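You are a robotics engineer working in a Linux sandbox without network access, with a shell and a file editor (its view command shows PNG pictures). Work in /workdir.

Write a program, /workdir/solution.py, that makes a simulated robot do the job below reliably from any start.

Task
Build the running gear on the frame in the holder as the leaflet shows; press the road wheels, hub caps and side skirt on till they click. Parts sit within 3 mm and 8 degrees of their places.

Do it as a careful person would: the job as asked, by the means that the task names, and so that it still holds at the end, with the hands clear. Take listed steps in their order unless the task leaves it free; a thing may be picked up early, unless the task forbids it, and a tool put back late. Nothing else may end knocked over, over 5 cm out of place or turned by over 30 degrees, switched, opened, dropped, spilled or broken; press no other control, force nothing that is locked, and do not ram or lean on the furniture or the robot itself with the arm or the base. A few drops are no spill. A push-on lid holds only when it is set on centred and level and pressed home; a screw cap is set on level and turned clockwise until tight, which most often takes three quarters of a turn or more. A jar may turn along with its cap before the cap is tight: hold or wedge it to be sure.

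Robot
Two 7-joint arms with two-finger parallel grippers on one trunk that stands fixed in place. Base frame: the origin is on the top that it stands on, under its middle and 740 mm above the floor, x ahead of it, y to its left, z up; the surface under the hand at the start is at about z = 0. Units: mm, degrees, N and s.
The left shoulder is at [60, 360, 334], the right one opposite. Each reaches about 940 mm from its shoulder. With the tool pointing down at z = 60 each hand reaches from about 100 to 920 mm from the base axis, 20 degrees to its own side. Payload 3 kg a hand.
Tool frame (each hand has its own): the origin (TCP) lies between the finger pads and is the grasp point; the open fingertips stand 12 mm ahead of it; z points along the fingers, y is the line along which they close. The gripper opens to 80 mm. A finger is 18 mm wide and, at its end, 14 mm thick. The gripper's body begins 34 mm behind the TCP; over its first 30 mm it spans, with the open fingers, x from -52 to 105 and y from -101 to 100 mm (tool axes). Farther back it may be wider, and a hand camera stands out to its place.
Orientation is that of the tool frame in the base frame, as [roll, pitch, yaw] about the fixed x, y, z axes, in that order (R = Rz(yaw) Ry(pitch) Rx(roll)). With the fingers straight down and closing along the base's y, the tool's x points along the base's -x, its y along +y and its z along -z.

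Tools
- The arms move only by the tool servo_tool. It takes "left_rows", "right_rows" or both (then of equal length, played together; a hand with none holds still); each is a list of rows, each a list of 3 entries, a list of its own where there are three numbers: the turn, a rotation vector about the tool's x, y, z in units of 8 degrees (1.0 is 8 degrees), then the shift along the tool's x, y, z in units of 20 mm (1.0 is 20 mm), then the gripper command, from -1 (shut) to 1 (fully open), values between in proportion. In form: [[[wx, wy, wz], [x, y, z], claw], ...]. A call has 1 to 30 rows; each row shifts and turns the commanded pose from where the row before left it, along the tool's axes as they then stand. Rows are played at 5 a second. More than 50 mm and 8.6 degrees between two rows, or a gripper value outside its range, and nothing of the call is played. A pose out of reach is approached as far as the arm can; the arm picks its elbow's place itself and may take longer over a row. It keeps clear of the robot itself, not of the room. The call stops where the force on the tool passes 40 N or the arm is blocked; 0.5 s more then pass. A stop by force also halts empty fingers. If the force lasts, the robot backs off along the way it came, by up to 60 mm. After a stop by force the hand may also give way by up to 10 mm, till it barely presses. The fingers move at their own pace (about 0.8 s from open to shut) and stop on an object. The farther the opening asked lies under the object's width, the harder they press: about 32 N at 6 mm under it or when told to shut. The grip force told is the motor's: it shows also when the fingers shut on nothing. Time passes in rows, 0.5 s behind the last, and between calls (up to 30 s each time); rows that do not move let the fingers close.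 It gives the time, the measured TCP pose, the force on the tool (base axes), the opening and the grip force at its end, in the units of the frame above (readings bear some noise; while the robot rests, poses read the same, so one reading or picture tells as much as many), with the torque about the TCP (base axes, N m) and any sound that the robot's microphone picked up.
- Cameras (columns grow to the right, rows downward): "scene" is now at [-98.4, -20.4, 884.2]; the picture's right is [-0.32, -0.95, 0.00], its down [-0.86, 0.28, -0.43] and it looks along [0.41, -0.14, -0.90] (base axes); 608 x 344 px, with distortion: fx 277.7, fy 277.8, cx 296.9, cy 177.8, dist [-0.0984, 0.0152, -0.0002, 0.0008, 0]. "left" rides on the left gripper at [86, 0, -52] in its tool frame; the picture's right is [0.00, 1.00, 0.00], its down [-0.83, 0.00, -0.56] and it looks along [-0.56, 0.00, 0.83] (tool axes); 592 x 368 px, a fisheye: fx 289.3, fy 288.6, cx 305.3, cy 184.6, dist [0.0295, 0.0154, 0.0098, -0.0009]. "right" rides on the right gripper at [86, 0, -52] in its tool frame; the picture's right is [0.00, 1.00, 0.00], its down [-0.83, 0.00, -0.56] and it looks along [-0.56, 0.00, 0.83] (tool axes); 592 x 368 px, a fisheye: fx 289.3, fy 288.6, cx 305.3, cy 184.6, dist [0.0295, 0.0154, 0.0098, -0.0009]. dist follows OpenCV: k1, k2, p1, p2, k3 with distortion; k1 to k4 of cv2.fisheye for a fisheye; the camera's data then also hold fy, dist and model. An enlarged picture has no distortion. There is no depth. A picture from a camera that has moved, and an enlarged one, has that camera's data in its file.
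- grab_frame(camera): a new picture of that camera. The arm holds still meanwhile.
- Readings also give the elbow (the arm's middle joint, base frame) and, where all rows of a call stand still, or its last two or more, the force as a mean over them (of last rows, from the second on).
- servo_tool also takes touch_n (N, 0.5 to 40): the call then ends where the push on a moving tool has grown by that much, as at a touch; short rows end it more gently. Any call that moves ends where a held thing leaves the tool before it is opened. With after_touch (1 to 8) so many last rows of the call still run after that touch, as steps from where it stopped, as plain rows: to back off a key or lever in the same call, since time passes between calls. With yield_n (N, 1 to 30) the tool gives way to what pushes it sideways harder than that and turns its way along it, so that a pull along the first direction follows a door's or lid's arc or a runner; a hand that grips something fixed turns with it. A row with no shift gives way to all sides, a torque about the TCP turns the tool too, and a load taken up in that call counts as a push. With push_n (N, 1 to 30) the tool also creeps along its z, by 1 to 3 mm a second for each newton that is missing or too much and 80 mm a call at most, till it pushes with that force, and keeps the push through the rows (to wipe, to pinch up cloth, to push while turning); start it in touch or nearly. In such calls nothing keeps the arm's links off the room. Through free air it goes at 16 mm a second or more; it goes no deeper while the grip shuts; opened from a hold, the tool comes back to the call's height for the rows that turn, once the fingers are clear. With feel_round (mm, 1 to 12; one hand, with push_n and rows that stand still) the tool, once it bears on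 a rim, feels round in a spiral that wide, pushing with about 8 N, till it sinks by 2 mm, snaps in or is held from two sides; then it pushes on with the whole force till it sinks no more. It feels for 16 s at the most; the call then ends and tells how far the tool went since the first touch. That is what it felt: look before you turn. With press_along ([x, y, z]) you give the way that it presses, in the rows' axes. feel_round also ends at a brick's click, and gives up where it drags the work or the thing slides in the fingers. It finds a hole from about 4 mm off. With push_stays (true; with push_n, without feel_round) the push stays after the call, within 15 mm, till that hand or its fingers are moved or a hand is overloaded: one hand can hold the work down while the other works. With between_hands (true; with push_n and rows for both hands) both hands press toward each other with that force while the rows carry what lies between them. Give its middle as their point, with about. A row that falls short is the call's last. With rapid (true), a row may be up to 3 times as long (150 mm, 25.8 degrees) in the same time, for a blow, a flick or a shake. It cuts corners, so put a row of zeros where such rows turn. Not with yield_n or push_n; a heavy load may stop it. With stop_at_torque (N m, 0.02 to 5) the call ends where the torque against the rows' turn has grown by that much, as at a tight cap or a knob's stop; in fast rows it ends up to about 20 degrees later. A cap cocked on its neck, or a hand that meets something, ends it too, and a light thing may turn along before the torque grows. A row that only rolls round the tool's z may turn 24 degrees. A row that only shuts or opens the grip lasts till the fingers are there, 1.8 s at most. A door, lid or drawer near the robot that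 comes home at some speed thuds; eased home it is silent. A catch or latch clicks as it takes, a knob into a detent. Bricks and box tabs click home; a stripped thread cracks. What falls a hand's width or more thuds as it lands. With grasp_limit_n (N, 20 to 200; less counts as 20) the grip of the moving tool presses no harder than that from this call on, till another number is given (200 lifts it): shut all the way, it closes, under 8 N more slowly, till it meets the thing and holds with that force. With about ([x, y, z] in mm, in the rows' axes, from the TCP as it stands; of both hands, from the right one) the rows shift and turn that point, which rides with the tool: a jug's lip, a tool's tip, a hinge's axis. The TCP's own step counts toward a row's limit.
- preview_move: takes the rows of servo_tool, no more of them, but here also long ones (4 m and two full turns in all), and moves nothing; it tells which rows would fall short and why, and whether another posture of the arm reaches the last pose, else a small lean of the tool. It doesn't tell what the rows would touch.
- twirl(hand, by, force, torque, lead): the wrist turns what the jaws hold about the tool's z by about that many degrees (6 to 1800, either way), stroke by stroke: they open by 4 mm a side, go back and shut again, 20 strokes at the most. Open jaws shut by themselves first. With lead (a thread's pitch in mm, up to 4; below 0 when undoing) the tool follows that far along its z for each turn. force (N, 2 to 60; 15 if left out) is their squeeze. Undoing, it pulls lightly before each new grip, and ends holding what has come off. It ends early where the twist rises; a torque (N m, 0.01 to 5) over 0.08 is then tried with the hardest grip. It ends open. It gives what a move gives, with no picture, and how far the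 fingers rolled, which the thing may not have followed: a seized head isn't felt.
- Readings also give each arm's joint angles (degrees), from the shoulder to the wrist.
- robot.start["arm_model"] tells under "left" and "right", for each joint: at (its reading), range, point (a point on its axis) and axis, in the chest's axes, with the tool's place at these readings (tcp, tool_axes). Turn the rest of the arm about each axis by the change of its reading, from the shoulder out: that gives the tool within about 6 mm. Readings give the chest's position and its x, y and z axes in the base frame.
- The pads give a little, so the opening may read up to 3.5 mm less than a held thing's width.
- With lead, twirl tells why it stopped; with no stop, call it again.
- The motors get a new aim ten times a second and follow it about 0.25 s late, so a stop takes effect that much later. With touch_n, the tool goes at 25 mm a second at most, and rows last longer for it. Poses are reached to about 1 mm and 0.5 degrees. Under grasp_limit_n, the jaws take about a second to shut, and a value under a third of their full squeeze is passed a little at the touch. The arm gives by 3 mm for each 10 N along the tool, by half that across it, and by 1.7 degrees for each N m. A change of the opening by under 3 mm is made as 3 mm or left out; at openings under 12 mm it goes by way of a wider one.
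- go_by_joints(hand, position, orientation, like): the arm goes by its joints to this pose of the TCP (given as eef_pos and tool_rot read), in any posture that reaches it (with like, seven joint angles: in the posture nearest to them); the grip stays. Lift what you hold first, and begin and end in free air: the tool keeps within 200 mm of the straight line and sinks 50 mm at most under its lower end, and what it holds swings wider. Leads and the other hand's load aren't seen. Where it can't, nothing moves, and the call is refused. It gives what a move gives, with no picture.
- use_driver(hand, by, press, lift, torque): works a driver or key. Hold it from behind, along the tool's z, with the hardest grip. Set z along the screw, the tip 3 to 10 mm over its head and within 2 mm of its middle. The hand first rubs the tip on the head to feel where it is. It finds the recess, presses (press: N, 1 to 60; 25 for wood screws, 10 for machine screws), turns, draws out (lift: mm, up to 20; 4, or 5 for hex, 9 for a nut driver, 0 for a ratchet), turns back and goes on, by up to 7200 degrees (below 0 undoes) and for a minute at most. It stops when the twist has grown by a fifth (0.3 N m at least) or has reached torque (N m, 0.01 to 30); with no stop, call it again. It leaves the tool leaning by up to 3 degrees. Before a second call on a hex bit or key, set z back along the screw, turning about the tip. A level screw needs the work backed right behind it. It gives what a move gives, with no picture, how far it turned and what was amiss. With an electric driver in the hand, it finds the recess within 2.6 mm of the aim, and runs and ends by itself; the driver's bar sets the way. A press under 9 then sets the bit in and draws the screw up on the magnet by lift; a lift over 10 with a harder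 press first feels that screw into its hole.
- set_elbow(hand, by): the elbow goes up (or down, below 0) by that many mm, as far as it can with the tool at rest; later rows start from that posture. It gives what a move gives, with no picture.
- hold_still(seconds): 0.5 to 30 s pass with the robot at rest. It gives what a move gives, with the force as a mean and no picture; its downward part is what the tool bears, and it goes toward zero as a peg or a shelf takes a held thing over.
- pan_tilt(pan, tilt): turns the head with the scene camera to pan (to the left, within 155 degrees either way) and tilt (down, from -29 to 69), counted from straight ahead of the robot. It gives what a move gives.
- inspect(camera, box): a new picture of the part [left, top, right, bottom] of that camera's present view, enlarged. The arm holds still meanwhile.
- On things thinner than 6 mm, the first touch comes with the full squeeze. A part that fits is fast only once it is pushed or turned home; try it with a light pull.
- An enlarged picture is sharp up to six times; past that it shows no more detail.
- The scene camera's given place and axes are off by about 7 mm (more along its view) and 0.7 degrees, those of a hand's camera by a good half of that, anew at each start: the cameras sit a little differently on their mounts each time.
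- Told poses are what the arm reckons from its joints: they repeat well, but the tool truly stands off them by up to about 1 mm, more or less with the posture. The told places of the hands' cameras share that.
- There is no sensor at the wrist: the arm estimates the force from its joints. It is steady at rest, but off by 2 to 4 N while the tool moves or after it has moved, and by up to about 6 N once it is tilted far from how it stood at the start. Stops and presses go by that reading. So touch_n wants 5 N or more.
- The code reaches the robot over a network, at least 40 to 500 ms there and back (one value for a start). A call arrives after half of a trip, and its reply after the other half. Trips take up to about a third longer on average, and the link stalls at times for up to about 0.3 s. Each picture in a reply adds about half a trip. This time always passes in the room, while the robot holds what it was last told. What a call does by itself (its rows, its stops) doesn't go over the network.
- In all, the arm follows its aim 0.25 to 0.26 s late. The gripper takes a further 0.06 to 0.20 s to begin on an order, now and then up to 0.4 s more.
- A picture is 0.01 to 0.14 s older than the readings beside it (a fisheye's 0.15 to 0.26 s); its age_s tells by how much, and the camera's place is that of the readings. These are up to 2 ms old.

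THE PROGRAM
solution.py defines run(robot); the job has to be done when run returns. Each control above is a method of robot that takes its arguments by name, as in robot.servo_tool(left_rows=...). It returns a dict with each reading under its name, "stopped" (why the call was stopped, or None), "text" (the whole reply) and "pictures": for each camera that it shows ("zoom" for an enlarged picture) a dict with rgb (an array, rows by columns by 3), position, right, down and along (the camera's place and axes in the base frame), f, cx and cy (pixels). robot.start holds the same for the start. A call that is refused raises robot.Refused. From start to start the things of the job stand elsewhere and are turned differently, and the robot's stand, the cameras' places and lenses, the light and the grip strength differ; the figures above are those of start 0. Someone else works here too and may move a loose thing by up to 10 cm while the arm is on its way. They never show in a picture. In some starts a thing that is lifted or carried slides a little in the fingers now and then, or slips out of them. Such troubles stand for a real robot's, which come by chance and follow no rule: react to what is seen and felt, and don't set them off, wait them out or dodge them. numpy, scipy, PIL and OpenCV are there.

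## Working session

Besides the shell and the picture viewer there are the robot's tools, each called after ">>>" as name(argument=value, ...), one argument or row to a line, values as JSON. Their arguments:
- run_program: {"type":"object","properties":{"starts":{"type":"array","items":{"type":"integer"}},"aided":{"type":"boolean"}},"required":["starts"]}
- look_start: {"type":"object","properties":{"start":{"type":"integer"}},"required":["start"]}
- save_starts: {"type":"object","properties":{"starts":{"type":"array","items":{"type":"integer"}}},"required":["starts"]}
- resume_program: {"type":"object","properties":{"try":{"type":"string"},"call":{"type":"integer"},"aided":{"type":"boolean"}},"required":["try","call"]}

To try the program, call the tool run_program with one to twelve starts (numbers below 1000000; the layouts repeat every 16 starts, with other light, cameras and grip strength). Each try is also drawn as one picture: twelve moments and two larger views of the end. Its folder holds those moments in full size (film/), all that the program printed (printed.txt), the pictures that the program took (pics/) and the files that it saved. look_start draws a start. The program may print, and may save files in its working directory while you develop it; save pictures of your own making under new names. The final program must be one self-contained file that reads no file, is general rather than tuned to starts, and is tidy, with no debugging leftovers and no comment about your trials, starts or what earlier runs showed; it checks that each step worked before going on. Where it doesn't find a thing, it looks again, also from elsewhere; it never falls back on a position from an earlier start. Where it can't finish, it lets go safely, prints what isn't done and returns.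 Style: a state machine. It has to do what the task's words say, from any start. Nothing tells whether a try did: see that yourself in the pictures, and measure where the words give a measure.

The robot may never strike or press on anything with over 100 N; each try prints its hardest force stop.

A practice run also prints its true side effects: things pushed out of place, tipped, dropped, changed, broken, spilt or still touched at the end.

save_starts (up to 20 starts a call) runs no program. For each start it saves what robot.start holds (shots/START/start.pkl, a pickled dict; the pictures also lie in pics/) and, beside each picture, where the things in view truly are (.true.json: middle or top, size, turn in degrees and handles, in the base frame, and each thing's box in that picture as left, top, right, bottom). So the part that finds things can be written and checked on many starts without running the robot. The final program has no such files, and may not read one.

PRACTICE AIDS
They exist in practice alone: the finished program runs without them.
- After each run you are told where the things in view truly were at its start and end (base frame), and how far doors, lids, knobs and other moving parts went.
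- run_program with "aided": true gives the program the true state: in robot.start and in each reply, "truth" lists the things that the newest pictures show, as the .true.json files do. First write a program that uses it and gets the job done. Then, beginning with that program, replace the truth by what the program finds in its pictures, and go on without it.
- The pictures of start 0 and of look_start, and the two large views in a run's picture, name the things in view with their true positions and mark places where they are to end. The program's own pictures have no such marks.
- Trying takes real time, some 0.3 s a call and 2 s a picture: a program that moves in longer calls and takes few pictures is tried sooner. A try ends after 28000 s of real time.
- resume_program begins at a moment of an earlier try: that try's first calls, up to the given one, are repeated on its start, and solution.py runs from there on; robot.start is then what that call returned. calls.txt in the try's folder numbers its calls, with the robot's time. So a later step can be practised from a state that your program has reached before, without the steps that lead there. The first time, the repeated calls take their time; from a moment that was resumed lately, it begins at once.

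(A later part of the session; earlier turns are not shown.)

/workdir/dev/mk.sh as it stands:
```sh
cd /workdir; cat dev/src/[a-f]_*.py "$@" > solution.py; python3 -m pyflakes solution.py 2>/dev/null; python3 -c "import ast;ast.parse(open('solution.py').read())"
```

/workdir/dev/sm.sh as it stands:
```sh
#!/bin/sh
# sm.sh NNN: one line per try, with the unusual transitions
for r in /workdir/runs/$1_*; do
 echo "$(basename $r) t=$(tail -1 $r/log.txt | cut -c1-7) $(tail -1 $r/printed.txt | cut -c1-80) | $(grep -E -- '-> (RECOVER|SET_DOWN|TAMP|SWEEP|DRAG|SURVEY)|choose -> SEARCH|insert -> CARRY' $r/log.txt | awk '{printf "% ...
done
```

>>> run_program(
  starts=[72,75,77,79],
)

```text
start 72: the program ran to its end; ended at 509 s after 349 calls; force stops 0; side effects: none; picture: runs/038_start72/film.png
truly, at the start (base frame, mm): smooth idler middle [340.0, 373.0, 14.0], turned -83.0 degrees; toothed sprocket middle [324.0, -377.0, 14.0], turned -101.0 degrees; moulded track middle [233.0, 3.0, 11.0], turned -92.0 degrees; big road wheel middle [229.0, 287.0, 14.0], turned -83.0 degrees; big road wheel middle [309.0, 297.0, 14.0], turned -83.0 degrees; big road wheel middle [388.0, 307.0, 14.0], turned -83.0 degrees; big road wheel middle [221.0, -283.0, 14.0], turned -101.0 degrees; big road wheel middle [299.0, -298.0, 14.0], turned -101.0 degrees; big road wheel middle [378.0, -314.0, 14.0], turned -101.0 degrees; hub cap middle [260.0, 364.0, 11.0], turned -83.0 degrees; hub cap middle [246.0, -361.0, 11.0], turned -101.0 degrees; side skirt middle [478.0, 73.0, 6.0], turned -94.0 degrees; leaflet middle [642.0, -16.0, 133.0], turned -92.0 degrees; blue kitting tray middle [304.0, 333.0, 7.0], turned -83.0 degrees; red tape gun middle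 [158.0, 704.0, 29.0], turned 10.0 degrees; track side frame middle [380.0, -10.0, 25.0], turned -90.0 degrees
truly, at the end (base frame, mm): smooth idler middle [382.0, 129.0, 23.0], turned -82.0 degrees; toothed sprocket middle [382.0, -149.0, 23.0], turned -96.0 degrees; moulded track middle [375.0, -10.0, 23.0], turned -90.0 degrees; big road wheel middle [369.0, -110.0, 23.0], turned -128.0 degrees; big road wheel middle [369.0, 90.0, 23.0], turned -66.0 degrees; big road wheel middle [369.0, 10.0, 23.0], turned -82.0 degrees; big road wheel middle [369.0, -70.0, 23.0], turned -73.0 degrees; big road wheel middle [369.0, -30.0, 23.0], turned -102.0 degrees; big road wheel middle [369.0, 50.0, 23.0], turned -103.0 degrees; hub cap middle [381.0, 129.0, 37.0], turned -44.0 degrees; hub cap middle [381.0, -149.0, 37.0], turned -44.0 degrees; side skirt middle [400.0, -10.0, 38.0], turned -90.0 degrees
The running gear is complete.

start 75: the program ran to its end; ended at 559 s after 344 calls; force stops 0; side effects: none; picture: runs/038_start75/film.png
truly, at the start (base frame, mm): smooth idler middle [395.0, 376.0, 14.0], turned -85.0 degrees; toothed sprocket middle [443.0, -406.0, 14.0], turned -101.0 degrees; moulded track middle [191.0, 50.0, 10.0], turned -88.0 degrees; big road wheel middle [281.0, 294.0, 14.0], turned -85.0 degrees; big road wheel middle [361.0, 301.0, 14.0], turned -85.0 degrees; big road wheel middle [441.0, 307.0, 14.0], turned -85.0 degrees; big road wheel middle [340.0, -311.0, 14.0], turned -101.0 degrees; big road wheel middle [418.0, -327.0, 14.0], turned -101.0 degrees; big road wheel middle [497.0, -343.0, 14.0], turned -101.0 degrees; hub cap middle [315.0, 369.0, 11.0], turned -85.0 degrees; hub cap middle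 [365.0, -390.0, 11.0], turned -101.0 degrees; side skirt middle [488.0, -75.0, 6.0], turned -93.0 degrees; leaflet middle [639.0, 7.0, 133.0], turned -92.0 degrees; track side frame middle [380.0, -10.0, 25.0], turned -90.0 degrees; blue kitting tray middle [358.0, 336.0, 7.0], turned -85.0 degrees
truly, at the end (base frame, mm): smooth idler middle [382.0, 129.0, 23.0], turned -85.0 degrees; toothed sprocket middle [382.0, -149.0, 23.0], turned -96.0 degrees; moulded track middle [374.0, -9.0, 23.0], turned -90.0 degrees; big road wheel middle [369.0, -110.0, 23.0], turned -99.0 degrees; big road wheel middle [369.0, 10.0, 23.0], turned -83.0 degrees; big road wheel middle [369.0, 50.0, 23.0], turned -85.0 degrees; big road wheel middle [369.0, -70.0, 23.0], turned -103.0 degrees; big road wheel middle [369.0, 90.0, 23.0], turned -87.0 degrees; big road wheel middle [369.0, -30.0, 23.0], turned -103.0 degrees; hub cap middle [381.0, -149.0, 37.0], turned -81.0 degrees; hub cap middle [381.0, 129.0, 37.0], turned -104.0 degrees; side skirt middle [400.0, -10.0, 38.0], turned -90.0 degrees; blue kitting tray middle [411.0, -363.0, 7.0], turned -101.0 degrees
The running gear is complete.

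start 77: the program ran to its end; ended at 534 s after 359 calls; force stops 0; side effects: none; picture: runs/038_start77/film.png
truly, at the start (base frame, mm): smooth idler middle [538.0, 411.0, 14.0], turned -97.0 degrees; toothed sprocket middle [335.0, -321.0, 14.0], turned -91.0 degrees; moulded track middle [202.0, -10.0, 10.0], turned 112.0 degrees; big road wheel middle [411.0, 353.0, 14.0], turned -97.0 degrees; big road wheel middle [490.0, 344.0, 14.0], turned -97.0 degrees; big road wheel middle [569.0, 335.0, 14.0], turned -97.0 degrees; big road wheel middle [216.0, -247.0, 14.0], turned -91.0 degrees; big road wheel middle [296.0, -248.0, 14.0], turned -91.0 degrees; big road wheel middle [376.0, -249.0, 14.0], turned -91.0 degrees; hub cap middle [459.0, 420.0, 11.0], turned -97.0 degrees; hub cap middle [255.0, -319.0, 11.0], turned -91.0 degrees; side skirt middle [487.0, 88.0, 6.0], turned 96.0 degrees; leaflet middle [648.0, 40.0, 133.0], turned -90.0 degrees; blue kitting tray middle [494.0, 380.0, 7.0], turned -97.0 degrees; track side frame middle [380.0, 40.0, 25.0], turned -90.0 degrees
truly, at the end (base frame, mm): smooth idler middle [382.0, 179.0, 23.0], turned -97.0 degrees; toothed sprocket middle [382.0, -99.0, 23.0], turned -96.0 degrees; moulded track middle [375.0, 40.0, 23.0], turned -90.0 degrees; big road wheel middle [369.0, 100.0, 23.0], turned -97.0 degrees; big road wheel middle [369.0, 140.0, 23.0], turned -82.0 degrees; big road wheel middle [369.0, 20.0, 23.0], turned -99.0 degrees; big road wheel middle [370.0, -20.0, 23.0], turned -75.0 degrees; big road wheel middle [370.0, -60.0, 23.0], turned -63.0 degrees; big road wheel middle [369.0, 60.0, 23.0], turned -91.0 degrees; hub cap middle [381.0, 179.0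, 37.0], turned -100.0 degrees; hub cap middle [382.0, -99.0, 37.0], turned -61.0 degrees; side skirt middle [401.0, 40.0, 38.0], turned -90.0 degrees
The running gear is complete.

start 79: the program ran to its end; ended at 638 s after 366 calls; force stops 0; side effects: none; picture: runs/038_start79/film.png
truly, at the start (base frame, mm): smooth idler middle [388.0, 439.0, 14.0], turned -88.0 degrees; toothed sprocket middle [313.0, -337.0, 14.0], turned -92.0 degrees; moulded track middle [211.0, 15.0, 10.0], turned -63.0 degrees; big road wheel middle [271.0, 362.0, 14.0], turned -88.0 degrees; big road wheel middle [351.0, 365.0, 14.0], turned -88.0 degrees; big road wheel middle [431.0, 369.0, 14.0], turned -88.0 degrees; big road wheel middle [195.0, -261.0, 14.0], turned -92.0 degrees; big road wheel middle [275.0, -264.0, 14.0], turned -92.0 degrees; big road wheel middle [355.0, -266.0, 14.0], turned -92.0 degrees; hub cap middle [308.0, 435.0, 11.0], turned -88.0 degrees; side skirt middle [503.0, 11.0, 6.0], turned -93.0 degrees; leaflet middle [645.0, 36.0, 133.0], turned -91.0 degrees; blue kitting tray middle [349.0, 401.0, 7.0], turned -88.0 degrees; track side frame middle [380.0, 40.0, 25.0], turned -90.0 degrees; red tape gun middle [158.0, 754.0, 29.0], turned 10.0 degrees
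truly, at the end (base frame, mm): smooth idler middle [381.0, 179.0, 23.0], turned -88.0 degrees; toothed sprocket middle [380.0, -99.0, 23.0], turned -98.0 degrees; moulded track middle [374.0, 40.0, 23.0], turned -90.0 degrees; big road wheel middle [369.0, -21.0, 23.0], turned -87.0 degrees; big road wheel middle [369.0, 139.0, 23.0], turned -71.0 degrees; big road wheel middle [369.0, 99.0, 23.0], turned -87.0 degrees; big road wheel middle [369.0, -61.0, 23.0], turned -92.0 degrees; big road wheel middle [369.0, 19.0, 23.0], turned -92.0 degrees; big road wheel middle [369.0, 59.0, 23.0], turned -92.0 degrees; hub cap middle [381.0, 178.0, 37.0], turned -74.0 degrees; hub cap middle [381.0, -100.0, 37.0], turned -46.0 degrees; side skirt middle [400.0, 39.0, 38.0], turned -90.0 degrees; blue kitting tray middle [349.0, 401.0, 7.0], turned -88.0 degrees
The running gear is complete.
```

```bash
cd /workdir && sh dev/sm.sh 038; grep -A2 "'push_n': 25" runs/038_start75/log.txt | sed 's/  */ /g' | cut -c1-130 | head -24; cat runs/038_*/log.txt | grep "'push_n': 6" | sed 's/.* F \[//; s/\].*//' | awk '{print $3}' | sort -n | tr '\n' ' '
```

```text
038_start72 t= 509.0  The running gear is complete. |  feel=2 tw=0 lim=0 prev=0
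038_start75 t= 557.8  The running gear is complete. | 506:choose>DRAG  feel=2 tw=1 lim=0 prev=0
038_start77 t= 534.1  The running gear is complete. | 443:choose>DRAG 470:carry>SET_DOWN  feel=2 tw=2 lim=0 prev=0
038_start79 t= 637.4  The running gear is complete. | 316:carry>SET_DOWN 451:carry>SET_DOWN 582:choose>DRAG  feel=0 tw=2 lim=0 prev=0
 #48 {'push_n': 25} pos [369.2 11.3 27.7] F [-7.2 4.1 23.6] gap 31.0 heard snap stop None
 #49 {'push_n': 6} pos [369.2 11.3 27.8] F [-2.7 -0.8 5.6] gap 31.0 heard None stop None
 108.0 #47-50 press -> RELEASE at [369.1 11.8 27.8 -90.1 -0.2 0.2] gap 31.0 tw 0 part-seat [ 0.2 -0. -2.1]
--
 #71 {'push_n': 25} pos [369.5 51.8 30.1] F [-6.5 5.7 24.1] gap 31.0 heard snap stop None
 #72 {'push_n': 6} pos [369.5 51.8 30.1] F [-2.5 1.7 6.8] gap 31.0 heard None stop None
 142.2 #70-73 press -> RELEASE at [369.5 51.8 30.1 -90.2 -0.6 0.1] gap 31.0 tw 0 part-seat [ 0.6 -0.4 -0.1]
--
 #102 {'push_n': 25} pos [369.8 89.1 30.3] F [-6.7 -9. 24.5] gap 30.4 heard snap stop None
 #103 {'push_n': 6} pos [369.8 89.1 30.3] F [-2.3 -2.7 6.8] gap 30.4 heard None stop None
 188.8 #101-104 press -> RELEASE at [369.8 89.1 30.3 106. -0.2 0. ] gap 30.4 tw 0 part-seat [-0.2 0.4 -0. ]
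--
 #124 {'push_n': 25} pos [369.6 -30.9 30.6] F [-6.4 -5.2 23.6] gap 30.4 heard snap stop None
 #125 {'push_n': 6} pos [369.5 -30.8 30.6] F [-2.2 -1.5 8.1] gap 30.4 heard None stop None
 222.5 #123-126 press -> RELEASE at [369.5 -30.8 30.6 90.2 -0.2 0.2] gap 30.4 tw 0 part-seat [0. 0.5 0.3]
--
 #149 {'push_n': 25} pos [369.7 -71.1 30.4] F [-5.7 -7. 23.8] gap 30.4 heard snap stop None
 #150 {'push_n': 6} pos [369.7 -71.1 30.4] F [-0.6 0. 3.6] gap 30.4 heard None stop None
 264.1 #148-151 press -> RELEASE at [369.7 -71.1 30.4 90.2 -0.7 0. ] gap 30.4 tw 0 part-seat [ 0.5 0.7 -0.1]
--
 #169 {'push_n': 25} pos [ 368.7 -111.3 27.8] F [-5.9 -0.8 21.9] gap 31.0 heard snap stop None
 #170 {'push_n': 6} pos [ 368.7 -111.3 27.8] F [-1.9 2.8 3.6] gap 31.0 heard None stop None
 295.1 #168-171 press -> RELEASE at [ 368.7 -111.3 27.8 74.1 -0.5 -0.2] gap 31.0 tw 0 part-seat [ 0.1 0.7 -2.1]
--
3.6 3.6 4.8 4.9 5.2 5.2 5.3 5.4 5.5 5.5 5.6 5.7 5.8 6.2 6.3 6.3 6.6 6.7 6.8 6.8 7.3 7.3 7.4 7.4 7.5 8.1 8.5 9.2 
```

```bash
cd /workdir && sh dev/mk.sh && cp solution.py dev/solution_v4.py && rm -rf dev/src_v4 && cp -r dev/src dev/src_v4 && tail -4 solution.py && md5sum solution.py
```

```text
def run(robot):
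    Job(robot).run()
2efda321247c7a4bb6c1c0fe8b424872  solution.py
```

>>> run_program(
  starts=[1600,1601,1602,1603,1604,1605,1606,1607,1608,1609,1610,1611],
)

```text
start 1600: the program ran to its end; ended at 545 s after 351 calls; force stops 0; side effects: none; picture: runs/039_start1600/film.png
truly, at the start (base frame, mm): smooth idler middle [336.0, 248.0, 14.0], turned -92.0 degrees; toothed sprocket middle [428.0, -461.0, 14.0], turned -76.0 degrees; moulded track middle [244.0, -63.0, 11.0], turned 88.0 degrees; big road wheel middle [213.0, 180.0, 14.0], turned -92.0 degrees; big road wheel middle [293.0, 177.0, 14.0], turned -92.0 degrees; big road wheel middle [373.0, 175.0, 14.0], turned -92.0 degrees; big road wheel middle [294.0, -419.0, 14.0], turned -76.0 degrees; big road wheel middle [372.0, -401.0, 14.0], turned -76.0 degrees; big road wheel middle [450.0, -382.0, 14.0], turned -76.0 degrees; hub cap middle [350.0, -480.0, 11.0], turned -76.0 degrees; side skirt middle [487.0, -78.0, 6.0], turned -83.0 degrees; leaflet middle [643.0, -85.0, 133.0], turned -89.0 degrees; track side frame middle [380.0, -110.0, 25.0], turned -90.0 degrees; blue kitting tray middle [380.0, -435.0, 7.0], turned -76.0 degrees; blue kitting tray middle [294.0, 213.0, 7.0], turned -92.0 degrees
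truly, at the end (base frame, mm): smooth idler middle [382.0, 29.0, 23.0], turned -92.0 degrees; toothed sprocket middle [382.0, -249.0, 23.0], turned -79.0 degrees; moulded track middle [375.0, -110.0, 23.0], turned -90.0 degrees; big road wheel middle [369.0, -170.0, 23.0], turned -92.0 degrees; big road wheel middle [369.0, -50.0, 23.0], turned -92.0 degrees; big road wheel middle [369.0, -90.0, 23.0], turned -92.0 degrees; big road wheel middle [369.0, -210.0, 23.0], turned -137.0 degrees; big road wheel middle [369.0, -10.0, 23.0], turned -59.0 degrees; big road wheel middle [369.0, -130.0, 23.0], turned -75.0 degrees; hub cap middle [381.0, -249.0, 37.0], turned -92.0 degrees; hub cap middle [381.0, 29.0, 37.0], turned -75.0 degrees; side skirt middle [400.0, -110.0, 38.0], turned -90.0 degrees; blue kitting tray middle [380.0, -435.0, 7.0], turned -76.0 degrees
The running gear is complete.

start 1601: the program ran to its end; ended at 603 s after 375 calls; force stops 0; side effects: none; picture: runs/039_start1601/film.png
truly, at the start (base frame, mm): smooth idler middle [423.0, 333.0, 14.0], turned -86.0 degrees; toothed sprocket middle [464.0, -362.0, 14.0], turned -85.0 degrees; moulded track middle [184.0, 42.0, 9.0], turned 93.0 degrees; big road wheel middle [308.0, 254.0, 14.0], turned -86.0 degrees; big road wheel middle [388.0, 259.0, 14.0], turned -86.0 degrees; big road wheel middle [467.0, 264.0, 14.0], turned -86.0 degrees; big road wheel middle [338.0, -301.0, 14.0], turned -85.0 degrees; big road wheel middle [417.0, -294.0, 14.0], turned -85.0 degrees; big road wheel middle [497.0, -287.0, 14.0], turned -85.0 degrees; hub cap middle [343.0, 328.0, 11.0], turned -86.0 degrees; hub cap middle [384.0, -369.0, 11.0], turned -85.0 degrees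; side skirt middle [501.0, 15.0, 6.0], turned 98.0 degrees; leaflet middle [650.0, 10.0, 133.0], turned -91.0 degrees; track side frame middle [380.0, -10.0, 25.0], turned -90.0 degrees; blue kitting tray middle [385.0, 295.0, 7.0], turned -86.0 degrees; blue kitting tray middle [421.0, -330.0, 7.0], turned -85.0 degrees
truly, at the end (base frame, mm): smooth idler middle [381.0, 129.0, 23.0], turned -86.0 degrees; toothed sprocket middle [381.0, -149.0, 23.0], turned -80.0 degrees; moulded track middle [374.0, -11.0, 23.0], turned -90.0 degrees; big road wheel middle [369.0, 90.0, 23.0], turned -70.0 degrees; big road wheel middle [369.0, 10.0, 23.0], turned -85.0 degrees; big road wheel middle [369.0, 50.0, 23.0], turned -86.0 degrees; big road wheel middle [369.0, -110.0, 23.0], turned -99.0 degrees; big road wheel middle [369.0, -30.0, 23.0], turned -68.0 degrees; big road wheel middle [369.0, -70.0, 23.0], turned -54.0 degrees; hub cap middle [381.0, 129.0, 37.0], turned -86.0 degrees; hub cap middle [381.0, -149.0, 37.0], turned -85.0 degrees; side skirt middle [400.0, -10.0, 38.0], turned -90.0 degrees; blue kitting tray middle [421.0, -330.0, 7.0], turned -85.0 degrees
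The running gear is complete.

start 1602: the program ran to its end; ended at 555 s after 355 calls; force stops 0; side effects: none; picture: runs/039_start1602/film.png
truly, at the start (base frame, mm): smooth idler middle [398.0, 272.0, 14.0], turned -112.0 degrees; toothed sprocket middle [515.0, -436.0, 14.0], turned -87.0 degrees; moulded track middle [132.0, -104.0, 9.0], turned -97.0 degrees; big road wheel middle [259.0, 250.0, 14.0], turned -112.0 degrees; big road wheel middle [334.0, 220.0, 14.0], turned -112.0 degrees; big road wheel middle [408.0, 191.0, 14.0], turned -112.0 degrees; big road wheel middle [391.0, -370.0, 14.0], turned -87.0 degrees; big road wheel middle [471.0, -366.0, 14.0], turned -87.0 degrees; big road wheel middle [551.0, -362.0, 14.0], turned -87.0 degrees; hub cap middle [323.0, 302.0, 11.0], turned -112.0 degrees; hub cap middle [435.0, -440.0, 11.0], turned -87.0 degrees; side skirt middle [465.0, -63.0, 6.0], turned -82.0 degrees; leaflet middle [648.0, -59.0, 133.0], turned -92.0 degrees; blue kitting tray middle [347.0, 254.0, 7.0], turned -112.0 degrees; track side frame middle [380.0, -60.0, 25.0], turned -90.0 degrees
truly, at the end (base frame, mm): smooth idler middle [382.0, 79.0, 23.0], turned -115.0 degrees; toothed sprocket middle [381.0, -199.0, 23.0], turned -64.0 degrees; moulded track middle [374.0, -61.0, 23.0], turned -90.0 degrees; big road wheel middle [369.0, -160.0, 23.0], turned -123.0 degrees; big road wheel middle [369.0, -40.0, 23.0], turned -110.0 degrees; big road wheel middle [370.0, 0.0, 23.0], turned -107.0 degrees; big road wheel middle [369.0, -80.0, 23.0], turned -105.0 degrees; big road wheel middle [370.0, 40.0, 23.0], turned -72.0 degrees; big road wheel middle [369.0, -120.0, 23.0],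 turned -87.0 degrees; hub cap middle [381.0, -199.0, 37.0], turned -103.0 degrees; hub cap middle [382.0, 79.0, 37.0], turned -86.0 degrees; side skirt middle [400.0, -60.0, 38.0], turned -90.0 degrees
The running gear is complete.

start 1603: the program ran to its end; ended at 489 s after 345 calls; force stops 0; side effects: none; picture: runs/039_start1603/film.png
truly, at the start (base frame, mm): smooth idler middle [466.0, 369.0, 14.0], turned -82.0 degrees; toothed sprocket middle [420.0, -396.0, 14.0], turned -86.0 degrees; moulded track middle [130.0, -7.0, 9.0], turned -81.0 degrees; big road wheel middle [357.0, 282.0, 14.0], turned -82.0 degrees; big road wheel middle [436.0, 293.0, 14.0], turned -82.0 degrees; big road wheel middle [515.0, 303.0, 14.0], turned -82.0 degrees; big road wheel middle [295.0, -332.0, 14.0], turned -86.0 degrees; big road wheel middle [375.0, -327.0, 14.0], turned -86.0 degrees; big road wheel middle [455.0, -322.0, 14.0], turned -86.0 degrees; hub cap middle [387.0, 359.0, 11.0], turned -82.0 degrees; side skirt middle [284.0, 13.0, 6.0], turned -84.0 degrees; leaflet middle [644.0, -17.0, 133.0], turned -89.0 degrees; blue kitting tray middle [431.0, 328.0, 7.0], turned -82.0 degrees; track side frame middle [380.0, -10.0, 25.0], turned -90.0 degrees
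truly, at the end (base frame, mm): smooth idler middle [381.0, 128.0, 23.0], turned -82.0 degrees; toothed sprocket middle [381.0, -149.0, 23.0], turned -80.0 degrees; moulded track middle [374.0, -10.0, 23.0], turned -90.0 degrees; big road wheel middle [369.0, 9.0, 23.0], turned -81.0 degrees; big road wheel middle [369.0, 49.0, 23.0], turned -82.0 degrees; big road wheel middle [369.0, 89.0, 23.0], turned -65.0 degrees; big road wheel middle [369.0, -111.0, 23.0], turned -102.0 degrees; big road wheel middle [369.0, -31.0, 23.0], turned -85.0 degrees; big road wheel middle [369.0, -71.0, 23.0], turned -86.0 degrees; hub cap middle [381.0, 128.0, 37.0], turned -77.0 degrees; hub cap middle [381.0, -150.0, 37.0], turned -105.0 degrees; side skirt middle [400.0, -11.0, 38.0], turned -90.0 degrees; blue kitting tray middle [378.0, -363.0, 7.0], turned -86.0 degrees
The running gear is complete.

start 1604: the program ran to its end; ended at 550 s after 335 calls; force stops 0; side effects: none; picture: runs/039_start1604/film.png
truly, at the start (base frame, mm): smooth idler middle [317.0, 344.0, 14.0], turned -70.0 degrees; toothed sprocket middle [482.0, -399.0, 14.0], turned -96.0 degrees; moulded track middle [199.0, -12.0, 10.0], turned 113.0 degrees; big road wheel middle [230.0, 235.0, 14.0], turned -70.0 degrees; big road wheel middle [305.0, 263.0, 14.0], turned -70.0 degrees; big road wheel middle [380.0, 291.0, 14.0], turned -70.0 degrees; big road wheel middle [370.0, -316.0, 14.0], turned -96.0 degrees; big road wheel middle [450.0, -324.0, 14.0], turned -96.0 degrees; big road wheel middle [529.0, -332.0, 14.0], turned -96.0 degrees; hub cap middle [242.0, 316.0, 11.0], turned -70.0 degrees; hub cap middle [403.0, -391.0, 11.0], turned -96.0 degrees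; side skirt middle [497.0, 62.0, 6.0], turned -95.0 degrees; leaflet middle [648.0, -10.0, 133.0], turned -90.0 degrees; blue kitting tray middle [292.0, 297.0, 7.0], turned -70.0 degrees; track side frame middle [380.0, -10.0, 25.0], turned -90.0 degrees
truly, at the end (base frame, mm): smooth idler middle [382.0, 129.0, 23.0], turned -100.0 degrees; toothed sprocket middle [382.0, -149.0, 23.0], turned -96.0 degrees; moulded track middle [374.0, -10.0, 23.0], turned -90.0 degrees; big road wheel middle [369.0, -70.0, 23.0], turned -73.0 degrees; big road wheel middle [369.0, -110.0, 23.0], turned -100.0 degrees; big road wheel middle [369.0, 10.0, 23.0], turned -72.0 degrees; big road wheel middle [369.0, 50.0, 23.0], turned -96.0 degrees; big road wheel middle [369.0, 90.0, 23.0], turned -80.0 degrees; big road wheel middle [369.0, -30.0, 23.0], turned -97.0 degrees; hub cap middle [381.0, -149.0, 37.0], turned -112.0 degrees; hub cap middle [381.0, 129.0, 37.0], turned -100.0 degrees; side skirt middle [400.0, -10.0, 38.0], turned -90.0 degrees; blue kitting tray middle [446.0, -360.0, 7.0], turned -96.0 degrees
The running gear is complete.

start 1605: the program ran to its end; ended at 547 s after 346 calls; force stops 0; side effects: none; picture: runs/039_start1605/film.png
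truly, at the start (base frame, mm): smooth idler middle [444.0, 389.0, 14.0], turned -92.0 degrees; toothed sprocket middle [364.0, -421.0, 14.0], turned -120.0 degrees; moulded track middle [231.0, -29.0, 11.0], turned -76.0 degrees; big road wheel middle [322.0, 321.0, 14.0], turned -92.0 degrees; big road wheel middle [402.0, 318.0, 14.0], turned -92.0 degrees; big road wheel middle [482.0, 315.0, 14.0], turned -92.0 degrees; big road wheel middle [296.0, -298.0, 14.0], turned -120.0 degrees; big road wheel middle [365.0, -338.0, 14.0], turned -120.0 degrees; big road wheel middle [435.0, -379.0, 14.0], turned -120.0 degrees; hub cap middle [364.0, 392.0, 11.0], turned -92.0 degrees; hub cap middle [295.0, -381.0, 11.0], turned -120.0 degrees; side skirt middle [464.0, -3.0, 6.0], turned -84.0 degrees; leaflet middle [644.0, -6.0, 133.0], turned -91.0 degrees; track side frame middle [380.0, -10.0, 25.0], turned -90.0 degrees; blue kitting tray middle [403.0, 354.0, 7.0], turned -92.0 degrees; red tape gun middle [158.0, 704.0, 29.0], turned 10.0 degrees
truly, at the end (base frame, mm): smooth idler middle [382.0, 129.0, 23.0], turned -92.0 degrees; toothed sprocket middle [382.0, -149.0, 23.0], turned -126.0 degrees; moulded track middle [375.0, -10.0, 23.0], turned -90.0 degrees; big road wheel middle [369.0, -30.0, 23.0], turned -92.0 degrees; big road wheel middle [369.0, -110.0, 23.0], turned -32.0 degrees; big road wheel middle [369.0, 10.0, 23.0], turned -92.0 degrees; big road wheel middle [369.0, -70.0, 23.0], turned -120.0 degrees; big road wheel middle [369.0, 50.0, 23.0], turned -120.0 degrees; big road wheel middle [369.0, 90.0, 23.0], turned -104.0 degrees; hub cap middle [381.0, 129.0, 37.0], turned -92.0 degrees; hub cap middle [381.0, -149.0, 37.0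], turned -120.0 degrees; side skirt middle [400.0, -10.0, 38.0], turned -90.0 degrees; blue kitting tray middle [403.0, 354.0, 7.0], turned -92.0 degrees; blue kitting tray middle [347.0, -370.0, 7.0], turned -120.0 degrees
The running gear is complete.

start 1606: the program ran to its end; ended at 487 s after 344 calls; force stops 0; side effects: none; picture: runs/039_start1606/film.png
truly, at the start (base frame, mm): smooth idler middle [454.0, 385.0, 14.0], turned -74.0 degrees; toothed sprocket middle [371.0, -367.0, 14.0], turned -91.0 degrees; moulded track middle [202.0, 4.0, 10.0], turned 90.0 degrees; big road wheel middle [359.0, 283.0, 14.0], turned -74.0 degrees; big road wheel middle [436.0, 305.0, 14.0], turned -74.0 degrees; big road wheel middle [513.0, 326.0, 14.0], turned -74.0 degrees; big road wheel middle [253.0, -293.0, 14.0], turned -91.0 degrees; big road wheel middle [333.0, -294.0, 14.0], turned -91.0 degrees; big road wheel middle [413.0, -296.0, 14.0], turned -91.0 degrees; hub cap middle [377.0, 363.0, 11.0], turned -74.0 degrees; hub cap middle [291.0, -366.0, 11.0], turned -91.0 degrees; side skirt middle [510.0, -26.0, 6.0], turned -92.0 degrees; leaflet middle [648.0, -10.0, 133.0], turned -90.0 degrees; track side frame middle [380.0, -10.0, 25.0], turned -90.0 degrees; blue kitting tray middle [426.0, 339.0, 7.0], turned -74.0 degrees
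truly, at the end (base frame, mm): smooth idler middle [381.0, 129.0, 23.0], turned -74.0 degrees; toothed sprocket middle [381.0, -149.0, 23.0], turned -96.0 degrees; moulded track middle [374.0, -9.0, 23.0], turned -90.0 degrees; big road wheel middle [369.0, 10.0, 23.0], turned -75.0 degrees; big road wheel middle [369.0, 50.0, 23.0], turned -74.0 degrees; big road wheel middle [369.0, 90.0, 23.0], turned -59.0 degrees; big road wheel middle [369.0, -110.0, 23.0], turned -77.0 degrees; big road wheel middle [369.0, -70.0, 23.0], turned -91.0 degrees; big road wheel middle [369.0, -30.0, 23.0], turned -91.0 degrees; hub cap middle [381.0, 129.0, 37.0], turned -74.0 degrees; hub cap middle [381.0, -149.0, 37.0], turned -91.0 degrees; side skirt middle [400.0, -10.0, 38.0], turned -90.0 degrees; blue kitting tray middle [426.0, 339.0, 7.0], turned -74.0 degrees
The running gear is complete.

start 1607: the program ran to its end; ended at 495 s after 367 calls; force stops 0; side effects: none; picture: runs/039_start1607/film.png
truly, at the start (base frame, mm): smooth idler middle [537.0, 396.0, 14.0], turned -99.0 degrees; toothed sprocket middle [336.0, -332.0, 14.0], turned -98.0 degrees; moulded track middle [238.0, -9.0, 11.0], turned 104.0 degrees; big road wheel middle [408.0, 344.0, 14.0], turned -99.0 degrees; big road wheel middle [487.0, 331.0, 14.0], turned -99.0 degrees; big road wheel middle [566.0, 319.0, 14.0], turned -99.0 degrees; big road wheel middle [226.0, -245.0, 14.0], turned -98.0 degrees; big road wheel middle [305.0, -255.0, 14.0], turned -98.0 degrees; big road wheel middle [385.0, -266.0, 14.0], turned -98.0 degrees; hub cap middle [458.0, 409.0, 11.0], turned -99.0 degrees; side skirt middle [484.0, 39.0, 6.0], turned -83.0 degrees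; leaflet middle [639.0, -16.0, 133.0], turned -90.0 degrees; blue kitting tray middle [492.0, 367.0, 7.0], turned -99.0 degrees; track side frame middle [380.0, 40.0, 25.0], turned -90.0 degrees; red tape gun middle [158.0, 754.0, 29.0], turned 10.0 degrees
truly, at the end (base frame, mm): smooth idler middle [381.0, 178.0, 23.0], turned -99.0 degrees; toothed sprocket middle [381.0, -100.0, 23.0], turned -96.0 degrees; moulded track middle [238.0, -9.0, 11.0], turned 104.0 degrees; big road wheel middle [369.0, 59.0, 23.0], turned -102.0 degrees; big road wheel middle [369.0, 99.0, 23.0], turned -100.0 degrees; big road wheel middle [369.0, 139.0, 23.0], turned -88.0 degrees; big road wheel middle [369.0, -61.0, 23.0], turned -97.0 degrees; big road wheel middle [369.0, -21.0, 23.0], turned -98.0 degrees; big road wheel middle [369.0, 19.0, 23.0], turned -99.0 degrees; hub cap middle [381.0, 178.0, 37.0], turned -103.0 degrees; hub cap middle [256.0, -321.0, 11.0], turned -98.0 degrees; side skirt middle [484.0, 39.0, 6.0], turned -83.0 degrees
Not done: rear hub cap, track, side skirt

start 1608: the program ran to its end; ended at 494 s after 315 calls; force stops 0; side effects: none; picture: runs/039_start1608/film.png
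truly, at the start (base frame, mm): smooth idler middle [340.0, 373.0, 14.0], turned -83.0 degrees; toothed sprocket middle [324.0, -377.0, 14.0], turned -101.0 degrees; moulded track middle [233.0, 3.0, 11.0], turned -92.0 degrees; big road wheel middle [229.0, 287.0, 14.0], turned -83.0 degrees; big road wheel middle [309.0, 297.0, 14.0], turned -83.0 degrees; big road wheel middle [388.0, 307.0, 14.0], turned -83.0 degrees; big road wheel middle [221.0, -283.0, 14.0], turned -101.0 degrees; big road wheel middle [299.0, -298.0, 14.0], turned -101.0 degrees; big road wheel middle [378.0, -314.0, 14.0], turned -101.0 degrees; hub cap middle [260.0, 364.0, 11.0], turned -83.0 degrees; hub cap middle [246.0, -361.0, 11.0], turned -101.0 degrees; side skirt middle [478.0, 73.0, 6.0], turned -94.0 degrees; leaflet middle [642.0, -16.0, 133.0], turned -92.0 degrees; track side frame middle [380.0, -10.0, 25.0], turned -90.0 degrees; blue kitting tray middle [304.0, 333.0, 7.0], turned -83.0 degrees
truly, at the end (base frame, mm): smooth idler middle [382.0, 130.0, 23.0], turned -83.0 degrees; toothed sprocket middle [381.0, -149.0, 23.0], turned -96.0 degrees; moulded track middle [374.0, -10.0, 23.0], turned -90.0 degrees; big road wheel middle [369.0, -110.0, 23.0], turned -128.0 degrees; big road wheel middle [369.0, 90.0, 23.0], turned -66.0 degrees; big road wheel middle [369.0, 10.0, 23.0], turned -83.0 degrees; big road wheel middle [369.0, -70.0, 23.0], turned -73.0 degrees; big road wheel middle [369.0, -30.0, 23.0], turned -103.0 degrees; big road wheel middle [369.0, 50.0, 23.0], turned -103.0 degrees; hub cap middle [381.0, 129.0, 37.0], turned -129.0 degrees; hub cap middle [381.0, -149.0, 37.0], turned -44.0 degrees; side skirt middle [400.0, -10.0, 38.0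], turned -90.0 degrees
The running gear is complete.

start 1609: the program ran to its end; ended at 724 s after 421 calls; force stops 0; side effects: none; picture: runs/039_start1609/film.png
truly, at the start (base frame, mm): smooth idler middle [357.0, 362.0, 14.0], turned -69.0 degrees; toothed sprocket middle [408.0, -406.0, 14.0], turned -92.0 degrees; moulded track middle [230.0, -55.0, 11.0], turned -92.0 degrees; big road wheel middle [271.0, 251.0, 14.0], turned -69.0 degrees; big road wheel middle [346.0, 280.0, 14.0], turned -69.0 degrees; big road wheel middle [420.0, 309.0, 14.0], turned -69.0 degrees; big road wheel middle [291.0, -330.0, 14.0], turned -92.0 degrees; big road wheel middle [371.0, -333.0, 14.0], turned -92.0 degrees; big road wheel middle [451.0, -335.0, 14.0], turned -92.0 degrees; hub cap middle [282.0, 332.0, 11.0], turned -69.0 degrees; side skirt middle [495.0, 37.0, 6.0], turned 88.0 degrees; leaflet middle [650.0, -41.0, 133.0], turned -90.0 degrees; blue kitting tray middle [332.0, 313.0, 7.0], turned -69.0 degrees; track side frame middle [380.0, -10.0, 25.0], turned -90.0 degrees
truly, at the end (base frame, mm): smooth idler middle [382.0, 129.0, 23.0], turned -70.0 degrees; toothed sprocket middle [381.0, -149.0, 23.0], turned -96.0 degrees; moulded track middle [374.0, -11.0, 23.0], turned -90.0 degrees; big road wheel middle [369.0, -70.0, 23.0], turned -70.0 degrees; big road wheel middle [369.0, 90.0, 23.0], turned -57.0 degrees; big road wheel middle [369.0, 50.0, 23.0], turned -73.0 degrees; big road wheel middle [369.0, -110.0, 23.0], turned -123.0 degrees; big road wheel middle [369.0, 10.0, 23.0], turned -92.0 degrees; big road wheel middle [369.0, -30.0, 23.0], turned -92.0 degrees; hub cap middle [381.0, 129.0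, 37.0], turned -74.0 degrees; hub cap middle [381.0, -149.0, 37.0], turned -139.0 degrees; side skirt middle [400.0, -10.0, 38.0], turned -90.0 degrees; blue kitting tray middle [370.0, -369.0, 7.0], turned -92.0 degrees
The running gear is complete.

start 1610: the program ran to its end; ended at 628 s after 373 calls; force stops 0; side effects: none; picture: runs/039_start1610/film.png
truly, at the start (base frame, mm): smooth idler middle [437.0, 356.0, 14.0], turned -100.0 degrees; toothed sprocket middle [315.0, -369.0, 14.0], turned -93.0 degrees; moulded track middle [120.0, 72.0, 9.0], turned 85.0 degrees; big road wheel middle [306.0, 307.0, 14.0], turned -100.0 degrees; big road wheel middle [385.0, 292.0, 14.0], turned -100.0 degrees; big road wheel middle [463.0, 277.0, 14.0], turned -100.0 degrees; big road wheel middle [199.0, -290.0, 14.0], turned -93.0 degrees; big road wheel middle [279.0, -295.0, 14.0], turned -93.0 degrees; big road wheel middle [359.0, -300.0, 14.0], turned -93.0 degrees; hub cap middle [359.0, 370.0, 11.0], turned -100.0 degrees; side skirt middle [427.0, -96.0, 6.0], turned 104.0 degrees; leaflet middle [597.0, -30.0, 133.0], turned -92.0 degrees; blue kitting tray middle [391.0, 327.0, 7.0], turned -100.0 degrees; track side frame middle [330.0, -10.0, 25.0], turned -90.0 degrees
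truly, at the end (base frame, mm): smooth idler middle [331.0, 128.0, 23.0], turned -100.0 degrees; toothed sprocket middle [331.0, -149.0, 23.0], turned -101.0 degrees; moulded track middle [323.0, -11.0, 23.0], turned -90.0 degrees; big road wheel middle [319.0, 90.0, 23.0], turned -91.0 degrees; big road wheel middle [319.0, 10.0, 23.0], turned -103.0 degrees; big road wheel middle [319.0, 50.0, 23.0], turned -105.0 degrees; big road wheel middle [319.0, -110.0, 23.0], turned -64.0 degrees; big road wheel middle [319.0, -70.0, 23.0], turned -94.0 degrees; big road wheel middle [319.0, -30.0, 23.0], turned -180.0 degrees; hub cap middle [331.0, 129.0, 37.0], turned -104.0 degrees; hub cap middle [331.0, -149.0, 37.0], turned -61.0 degrees; side skirt middle [350.0, -10.0, 38.0], turned -90.0 degrees; blue kitting tray middle [391.0, 327.0, 7.0], turned -100.0 degrees
The running gear is complete.

start 1611: the program ran to its end; ended at 508 s after 332 calls; force stops 0; side effects: none; picture: runs/039_start1611/film.png
truly, at the start (base frame, mm): smooth idler middle [395.0, 376.0, 14.0], turned -85.0 degrees; toothed sprocket middle [443.0, -406.0, 14.0], turned -101.0 degrees; moulded track middle [191.0, 50.0, 10.0], turned -88.0 degrees; big road wheel middle [281.0, 294.0, 14.0], turned -85.0 degrees; big road wheel middle [361.0, 301.0, 14.0], turned -85.0 degrees; big road wheel middle [441.0, 307.0, 14.0], turned -85.0 degrees; big road wheel middle [340.0, -311.0, 14.0], turned -101.0 degrees; big road wheel middle [418.0, -327.0, 14.0], turned -101.0 degrees; big road wheel middle [497.0, -343.0, 14.0], turned -101.0 degrees; hub cap middle [315.0, 369.0, 11.0], turned -85.0 degrees; hub cap middle [365.0, -390.0, 11.0], turned -101.0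 degrees; side skirt middle [488.0, -75.0, 6.0], turned -93.0 degrees; leaflet middle [639.0, 7.0, 133.0], turned -92.0 degrees; track side frame middle [380.0, -10.0, 25.0], turned -90.0 degrees; blue kitting tray middle [358.0, 336.0, 7.0], turned -85.0 degrees; red tape gun middle [158.0, 704.0, 29.0], turned 10.0 degrees
truly, at the end (base frame, mm): smooth idler middle [381.0, 129.0, 23.0], turned -85.0 degrees; toothed sprocket middle [381.0, -148.0, 23.0], turned -95.0 degrees; moulded track middle [375.0, -8.0, 23.0], turned -90.0 degrees; big road wheel middle [369.0, -110.0, 23.0], turned -101.0 degrees; big road wheel middle [369.0, 10.0, 23.0], turned -84.0 degrees; big road wheel middle [369.0, 50.0, 23.0], turned -84.0 degrees; big road wheel middle [369.0, -70.0, 23.0], turned -103.0 degrees; big road wheel middle [369.0, 90.0, 23.0], turned -87.0 degrees; big road wheel middle [369.0, -30.0, 23.0], turned -103.0 degrees; hub cap middle [381.0, -149.0, 37.0], turned -77.0 degrees; hub cap middle [381.0, 129.0, 37.0], turned -103.0 degrees; side skirt middle [400.0, -10.0, 38.0], turned -90.0 degrees; blue kitting tray middle [411.0, -363.0, 7.0], turned -101.0 degrees
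The running gear is complete.
```

```bash
cd /workdir && cat runs/039_start1607/printed.txt; ls runs/039_start1607/pics | tr '\n' ' '; echo; awk '$1>255 {printf "%s:%s:%s ", $1,$2,substr($4,1,7)}' runs/039_start1607/calls.txt; cat dev/dv.py | head -40
```

```text
Not done: rear hub cap, track, side skirt
000_left.json 000_left.png 000_right.json 000_right.png 000_scene.json 000_scene.png 007_scene.json 007_scene.png 008_zoom.json 008_zoom.png 011_left.json 011_left.png 016_left.json 016_left.png 019_left.json 019_left.png 024_right.json 024_right.png 030_right.json 030_right.png 032_right.json 032_right.png 036_zoom.json 036_zoom.png 037_zoom.json 037_zoom.png 038_zoom.json 038_zoom.png 042_left.json 042_left.png 051_zoom.json 051_zoom.png 065_left.json 065_left.png 068_left.json 068_left.png 078_zoom.json 078_zoom.png 090_left.json 090_left.png 093_left.json 093_left.png 103_zoom.json 103_zoom.png 120_left.json 120_left.png 126_right.json 126_right.png 135_zoom.json 135_zoom.png 151_right.json 151_right.png 156_left.json 156_left.png 165_zoom.json 165_zoom.png 181_left.json 181_left.png 184_left.json 184_left.png 194_zoom.json 194_zoom.png 205_left.json 205_left.png 208_left.json 208_left.png 217_zoom.json 217_zoom.png 227_left.json 227_left.png 230_left.json 230_left.png 240_zoom.json 240_zoom.png 254_left.json 254_left.png 257_left.json 257_left.png 265_zoom.json 265_zoom.png 279_left.json 279_left.png 282_left.json 282_left.png 295_left.json 295_left.png 303_left.json 303_left.png 316_left.json 316_left.png 325_left.json 325_left.png 330_left.json 330_left.png 341_left.json 341_left.png 349_left.json 349_left.png 353_left.json 353_left.png 361_left.json 361_left.png 370_left.json 370_left.png 379_left.json 379_left.png 388_left.json 388_left.png 396_left.json 396_left.png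 406_left.json 406_left.png 
256:371.9:servo_t 257:373.4:servo_t 258:373.5:grab_fr 259:373.9:preview 260:375.9:servo_t 261:377.1:servo_t 262:378.1:servo_t 263:379.4:servo_t 264:380.4:servo_t 265:382.0:servo_t 266:382.1:grab_fr 267:382.4:preview 268:384.4:servo_t 269:385.6:servo_t 270:386.6:servo_t 271:387.6:servo_t 272:388.6:servo_t 273:389.6:servo_t 274:390.6:servo_t 275:391.9:servo_t 276:392.9:servo_t 277:394.5:servo_t 278:394.6:grab_fr 279:394.9:preview 280:396.9:servo_t 281:398.1:servo_t 282:399.1:servo_t 283:400.1:servo_t 284:401.4:servo_t 285:402.4:servo_t 286:404.0:servo_t 287:404.1:grab_fr 288:404.5:preview 289:411.5:servo_t 290:412.5:servo_t 291:412.6:grab_fr 292:412.9:preview 293:413.9:servo_t 294:415.0:servo_t 295:416.0:servo_t 296:417.0:servo_t 297:418.0:servo_t 298:419.0:servo_t 299:420.4:servo_t 300:421.3:servo_t 301:422.9:servo_t 302:423.0:grab_fr 303:423.3:preview 304:424.7:servo_t 305:425.9:servo_t 306:426.9:servo_t 307:428.2:servo_t 308:429.2:servo_t 309:430.8:servo_t 310:430.9:grab_fr 311:431.2:preview 312:436.3:servo_t 313:436.4:grab_fr 314:436.6:preview 315:437.6:servo_t 316:438.8:servo_t 317:439.8:servo_t 318:441.1:servo_t 319:442.1:servo_t 320:443.7:servo_t 321:443.8:grab_fr 322:444.1:preview 323:446.1:servo_t 324:447.2:servo_t 325:448.2:servo_t 326:449.2:servo_t 327:450.6:servo_t 328:451.6:servo_t 329:453.1:servo_t 330:453.2:grab_fr 331:453.5:preview 332:455.5:servo_t 333:456.6:servo_t 334:457.6:servo_t 335:459.0:servo_t 336:460.0:servo_t 337:461.6:servo_t 338:461.7:grab_fr 339:461.9:preview 340:463.9:servo_t 341:465.1:servo_t 342:466.1:servo_t 343:467.1:servo_t 344:468.4:servo_t 345:469.4:servo_t 346:471.0:servo_t 347:471.1:grab_fr 348:471.4:preview 349:473.4:servo_t 350:474.5:servo_t 351:475.5:servo_t 352:476.9:servo_t 353:477.9:servo_t 354:479.5:servo_t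 355:479.6:grab_fr 356:479.9:preview 357:481.9:servo_t 358:483.1:servo_t 359:484.0:servo_t 360:485.0:servo_t 361:486.4:servo_t 362:487.4:servo_t 363:489.0:servo_t 364:489.1:grab_fr 365:489.4:preview 366:492.6:servo_t 367:494.9:go_by_j # offline helpers
import pickle, json, glob, os, sys, time
from PIL import Image, ImageDraw
for f in sorted(glob.glob('/workdir/dev/src/[a-e]_*.py')): exec(compile(open(f).read(), f, 'exec'))
np.set_printoptions(suppress=True, precision=2, linewidth=200)
def pk(path):
    return list(pickle.load(open(path,'rb'))['pictures'].values())[0]
def draw(view, edges, at, scale=1, box=None, reach=.5):
    im = cv2.resize(view.picture['rgb'], None, fx=scale, fy=scale, interpolation=cv2.INTER_CUBIC)
    allp=[]
    for t in tracings(view, edges, at):
        t.follow(at, reach); m=t.misfit(at)
        for p, tr, mm in zip(t.pixels(at), t.trust, m):
            q=(p+.5)*scale-.5; allp.append(q)
            cv2.circle(im, (int(round(q[0]*16)), int(round(q[1]*16))), 20, (0,255,0) if tr>.5 and abs(mm)<2.5 else (255,0,0), -1, cv2.LINE_AA, 4)
    if box and allp:
        c=(np.min(allp,0)+np.max(allp,0))/2
        im=cv2.getRectSubPix(im,(box,box),(float(round(c[0])),float(round(c[1]))))
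    return im
def sheet(ims, cols, name='a', labels=None, rot=True):
    h=max(i.shape[0] for i in ims); w=max(i.shape[1] for i in ims)
    M=np.zeros(((len(ims)+cols-1)//cols*h, cols*w, 3), np.uint8)
    for k,i in enumerate(ims):
        if i.ndim==2: i=np.dstack([i]*3)
        i=np.ascontiguousarray(i[::-1,::-1] if rot else i)
        if labels: cv2.putText(i,labels[k],(3,14),cv2.FONT_HERSHEY_SIMPLEX,.45,(255,255,0),1,cv2.LINE_AA)
        M[k//cols*h:k//cols*h+i.shape[0], k%cols*w:k%cols*w+i.shape[1]]=i
    Image.fromarray(M).save(f'/workdir/pics/{name}.png')
def load(run,name):
    p=json.load(open(f'/workdir/runs/{run}/pics/{name}.json')); p['rgb']=np.array(Image.open(f'/workdir/runs/{run}/pics/{name}.png').convert('RGB'))
    for k in('position','right','down','along'): p[k]=np.array(p[k])
    return p
def cal(run): return pickle.load(open(f'/workdir/runs/{run}/cal.pkl','rb'))
def hand_of(p):
    # hand pose from a hand camera's wide picture
    y=p['right']; a=p['along']; d=p['down']; ang=np.arctan2(.56,.83)
    zt=np.cos(ang)*a-np.sin(ang)*d; xt=np.cross(y,zt)
    return p['position']-86*xt+52*zt, np.column_stack([-xt,y,-zt])
```

```bash
cd /workdir && sh dev/mk.sh dev/dbg.py
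```

```text
(no output)
```

>>> run_program(
  starts=[1607],
)

```text
start 1607: the program ran to its end; ended at 612 s after 436 calls; force stops 0; side effects: none; picture: runs/040_start1607/film.png
truly, at the start (base frame, mm): smooth idler middle [537.0, 396.0, 14.0], turned -99.0 degrees; toothed sprocket middle [336.0, -332.0, 14.0], turned -98.0 degrees; moulded track middle [238.0, -9.0, 11.0], turned 104.0 degrees; big road wheel middle [408.0, 344.0, 14.0], turned -99.0 degrees; big road wheel middle [487.0, 331.0, 14.0], turned -99.0 degrees; big road wheel middle [566.0, 319.0, 14.0], turned -99.0 degrees; big road wheel middle [226.0, -245.0, 14.0], turned -98.0 degrees; big road wheel middle [305.0, -255.0, 14.0], turned -98.0 degrees; big road wheel middle [385.0, -266.0, 14.0], turned -98.0 degrees; hub cap middle [458.0, 409.0, 11.0], turned -99.0 degrees; side skirt middle [484.0, 39.0, 6.0], turned -83.0 degrees; leaflet middle [639.0, -16.0, 133.0], turned -90.0 degrees; blue kitting tray middle [492.0, 367.0, 7.0], turned -99.0 degrees; track side frame middle [380.0, 40.0, 25.0], turned -90.0 degrees; red tape gun middle [158.0, 754.0, 29.0], turned 10.0 degrees
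truly, at the end (base frame, mm): smooth idler middle [381.0, 179.0, 23.0], turned -100.0 degrees; toothed sprocket middle [382.0, -99.0, 23.0], turned -96.0 degrees; moulded track middle [375.0, 41.0, 23.0], turned -90.0 degrees; big road wheel middle [369.0, 60.0, 23.0], turned -102.0 degrees; big road wheel middle [369.0, 100.0, 23.0], turned -99.0 degrees; big road wheel middle [369.0, 140.0, 23.0], turned -86.0 degrees; big road wheel middle [369.0, -60.0, 23.0], turned -94.0 degrees; big road wheel middle [369.0, -20.0, 23.0], turned -99.0 degrees; big road wheel middle [369.0, 20.0, 23.0], turned -101.0 degrees; hub cap middle [381.0, 179.0, 37.0], turned -104.0 degrees; hub cap middle [381.0, -99.0, 37.0], turned -11.0 degrees; side skirt middle [400.0, 40.0, 38.0], turned -90.0 degrees
The running gear is complete.
```

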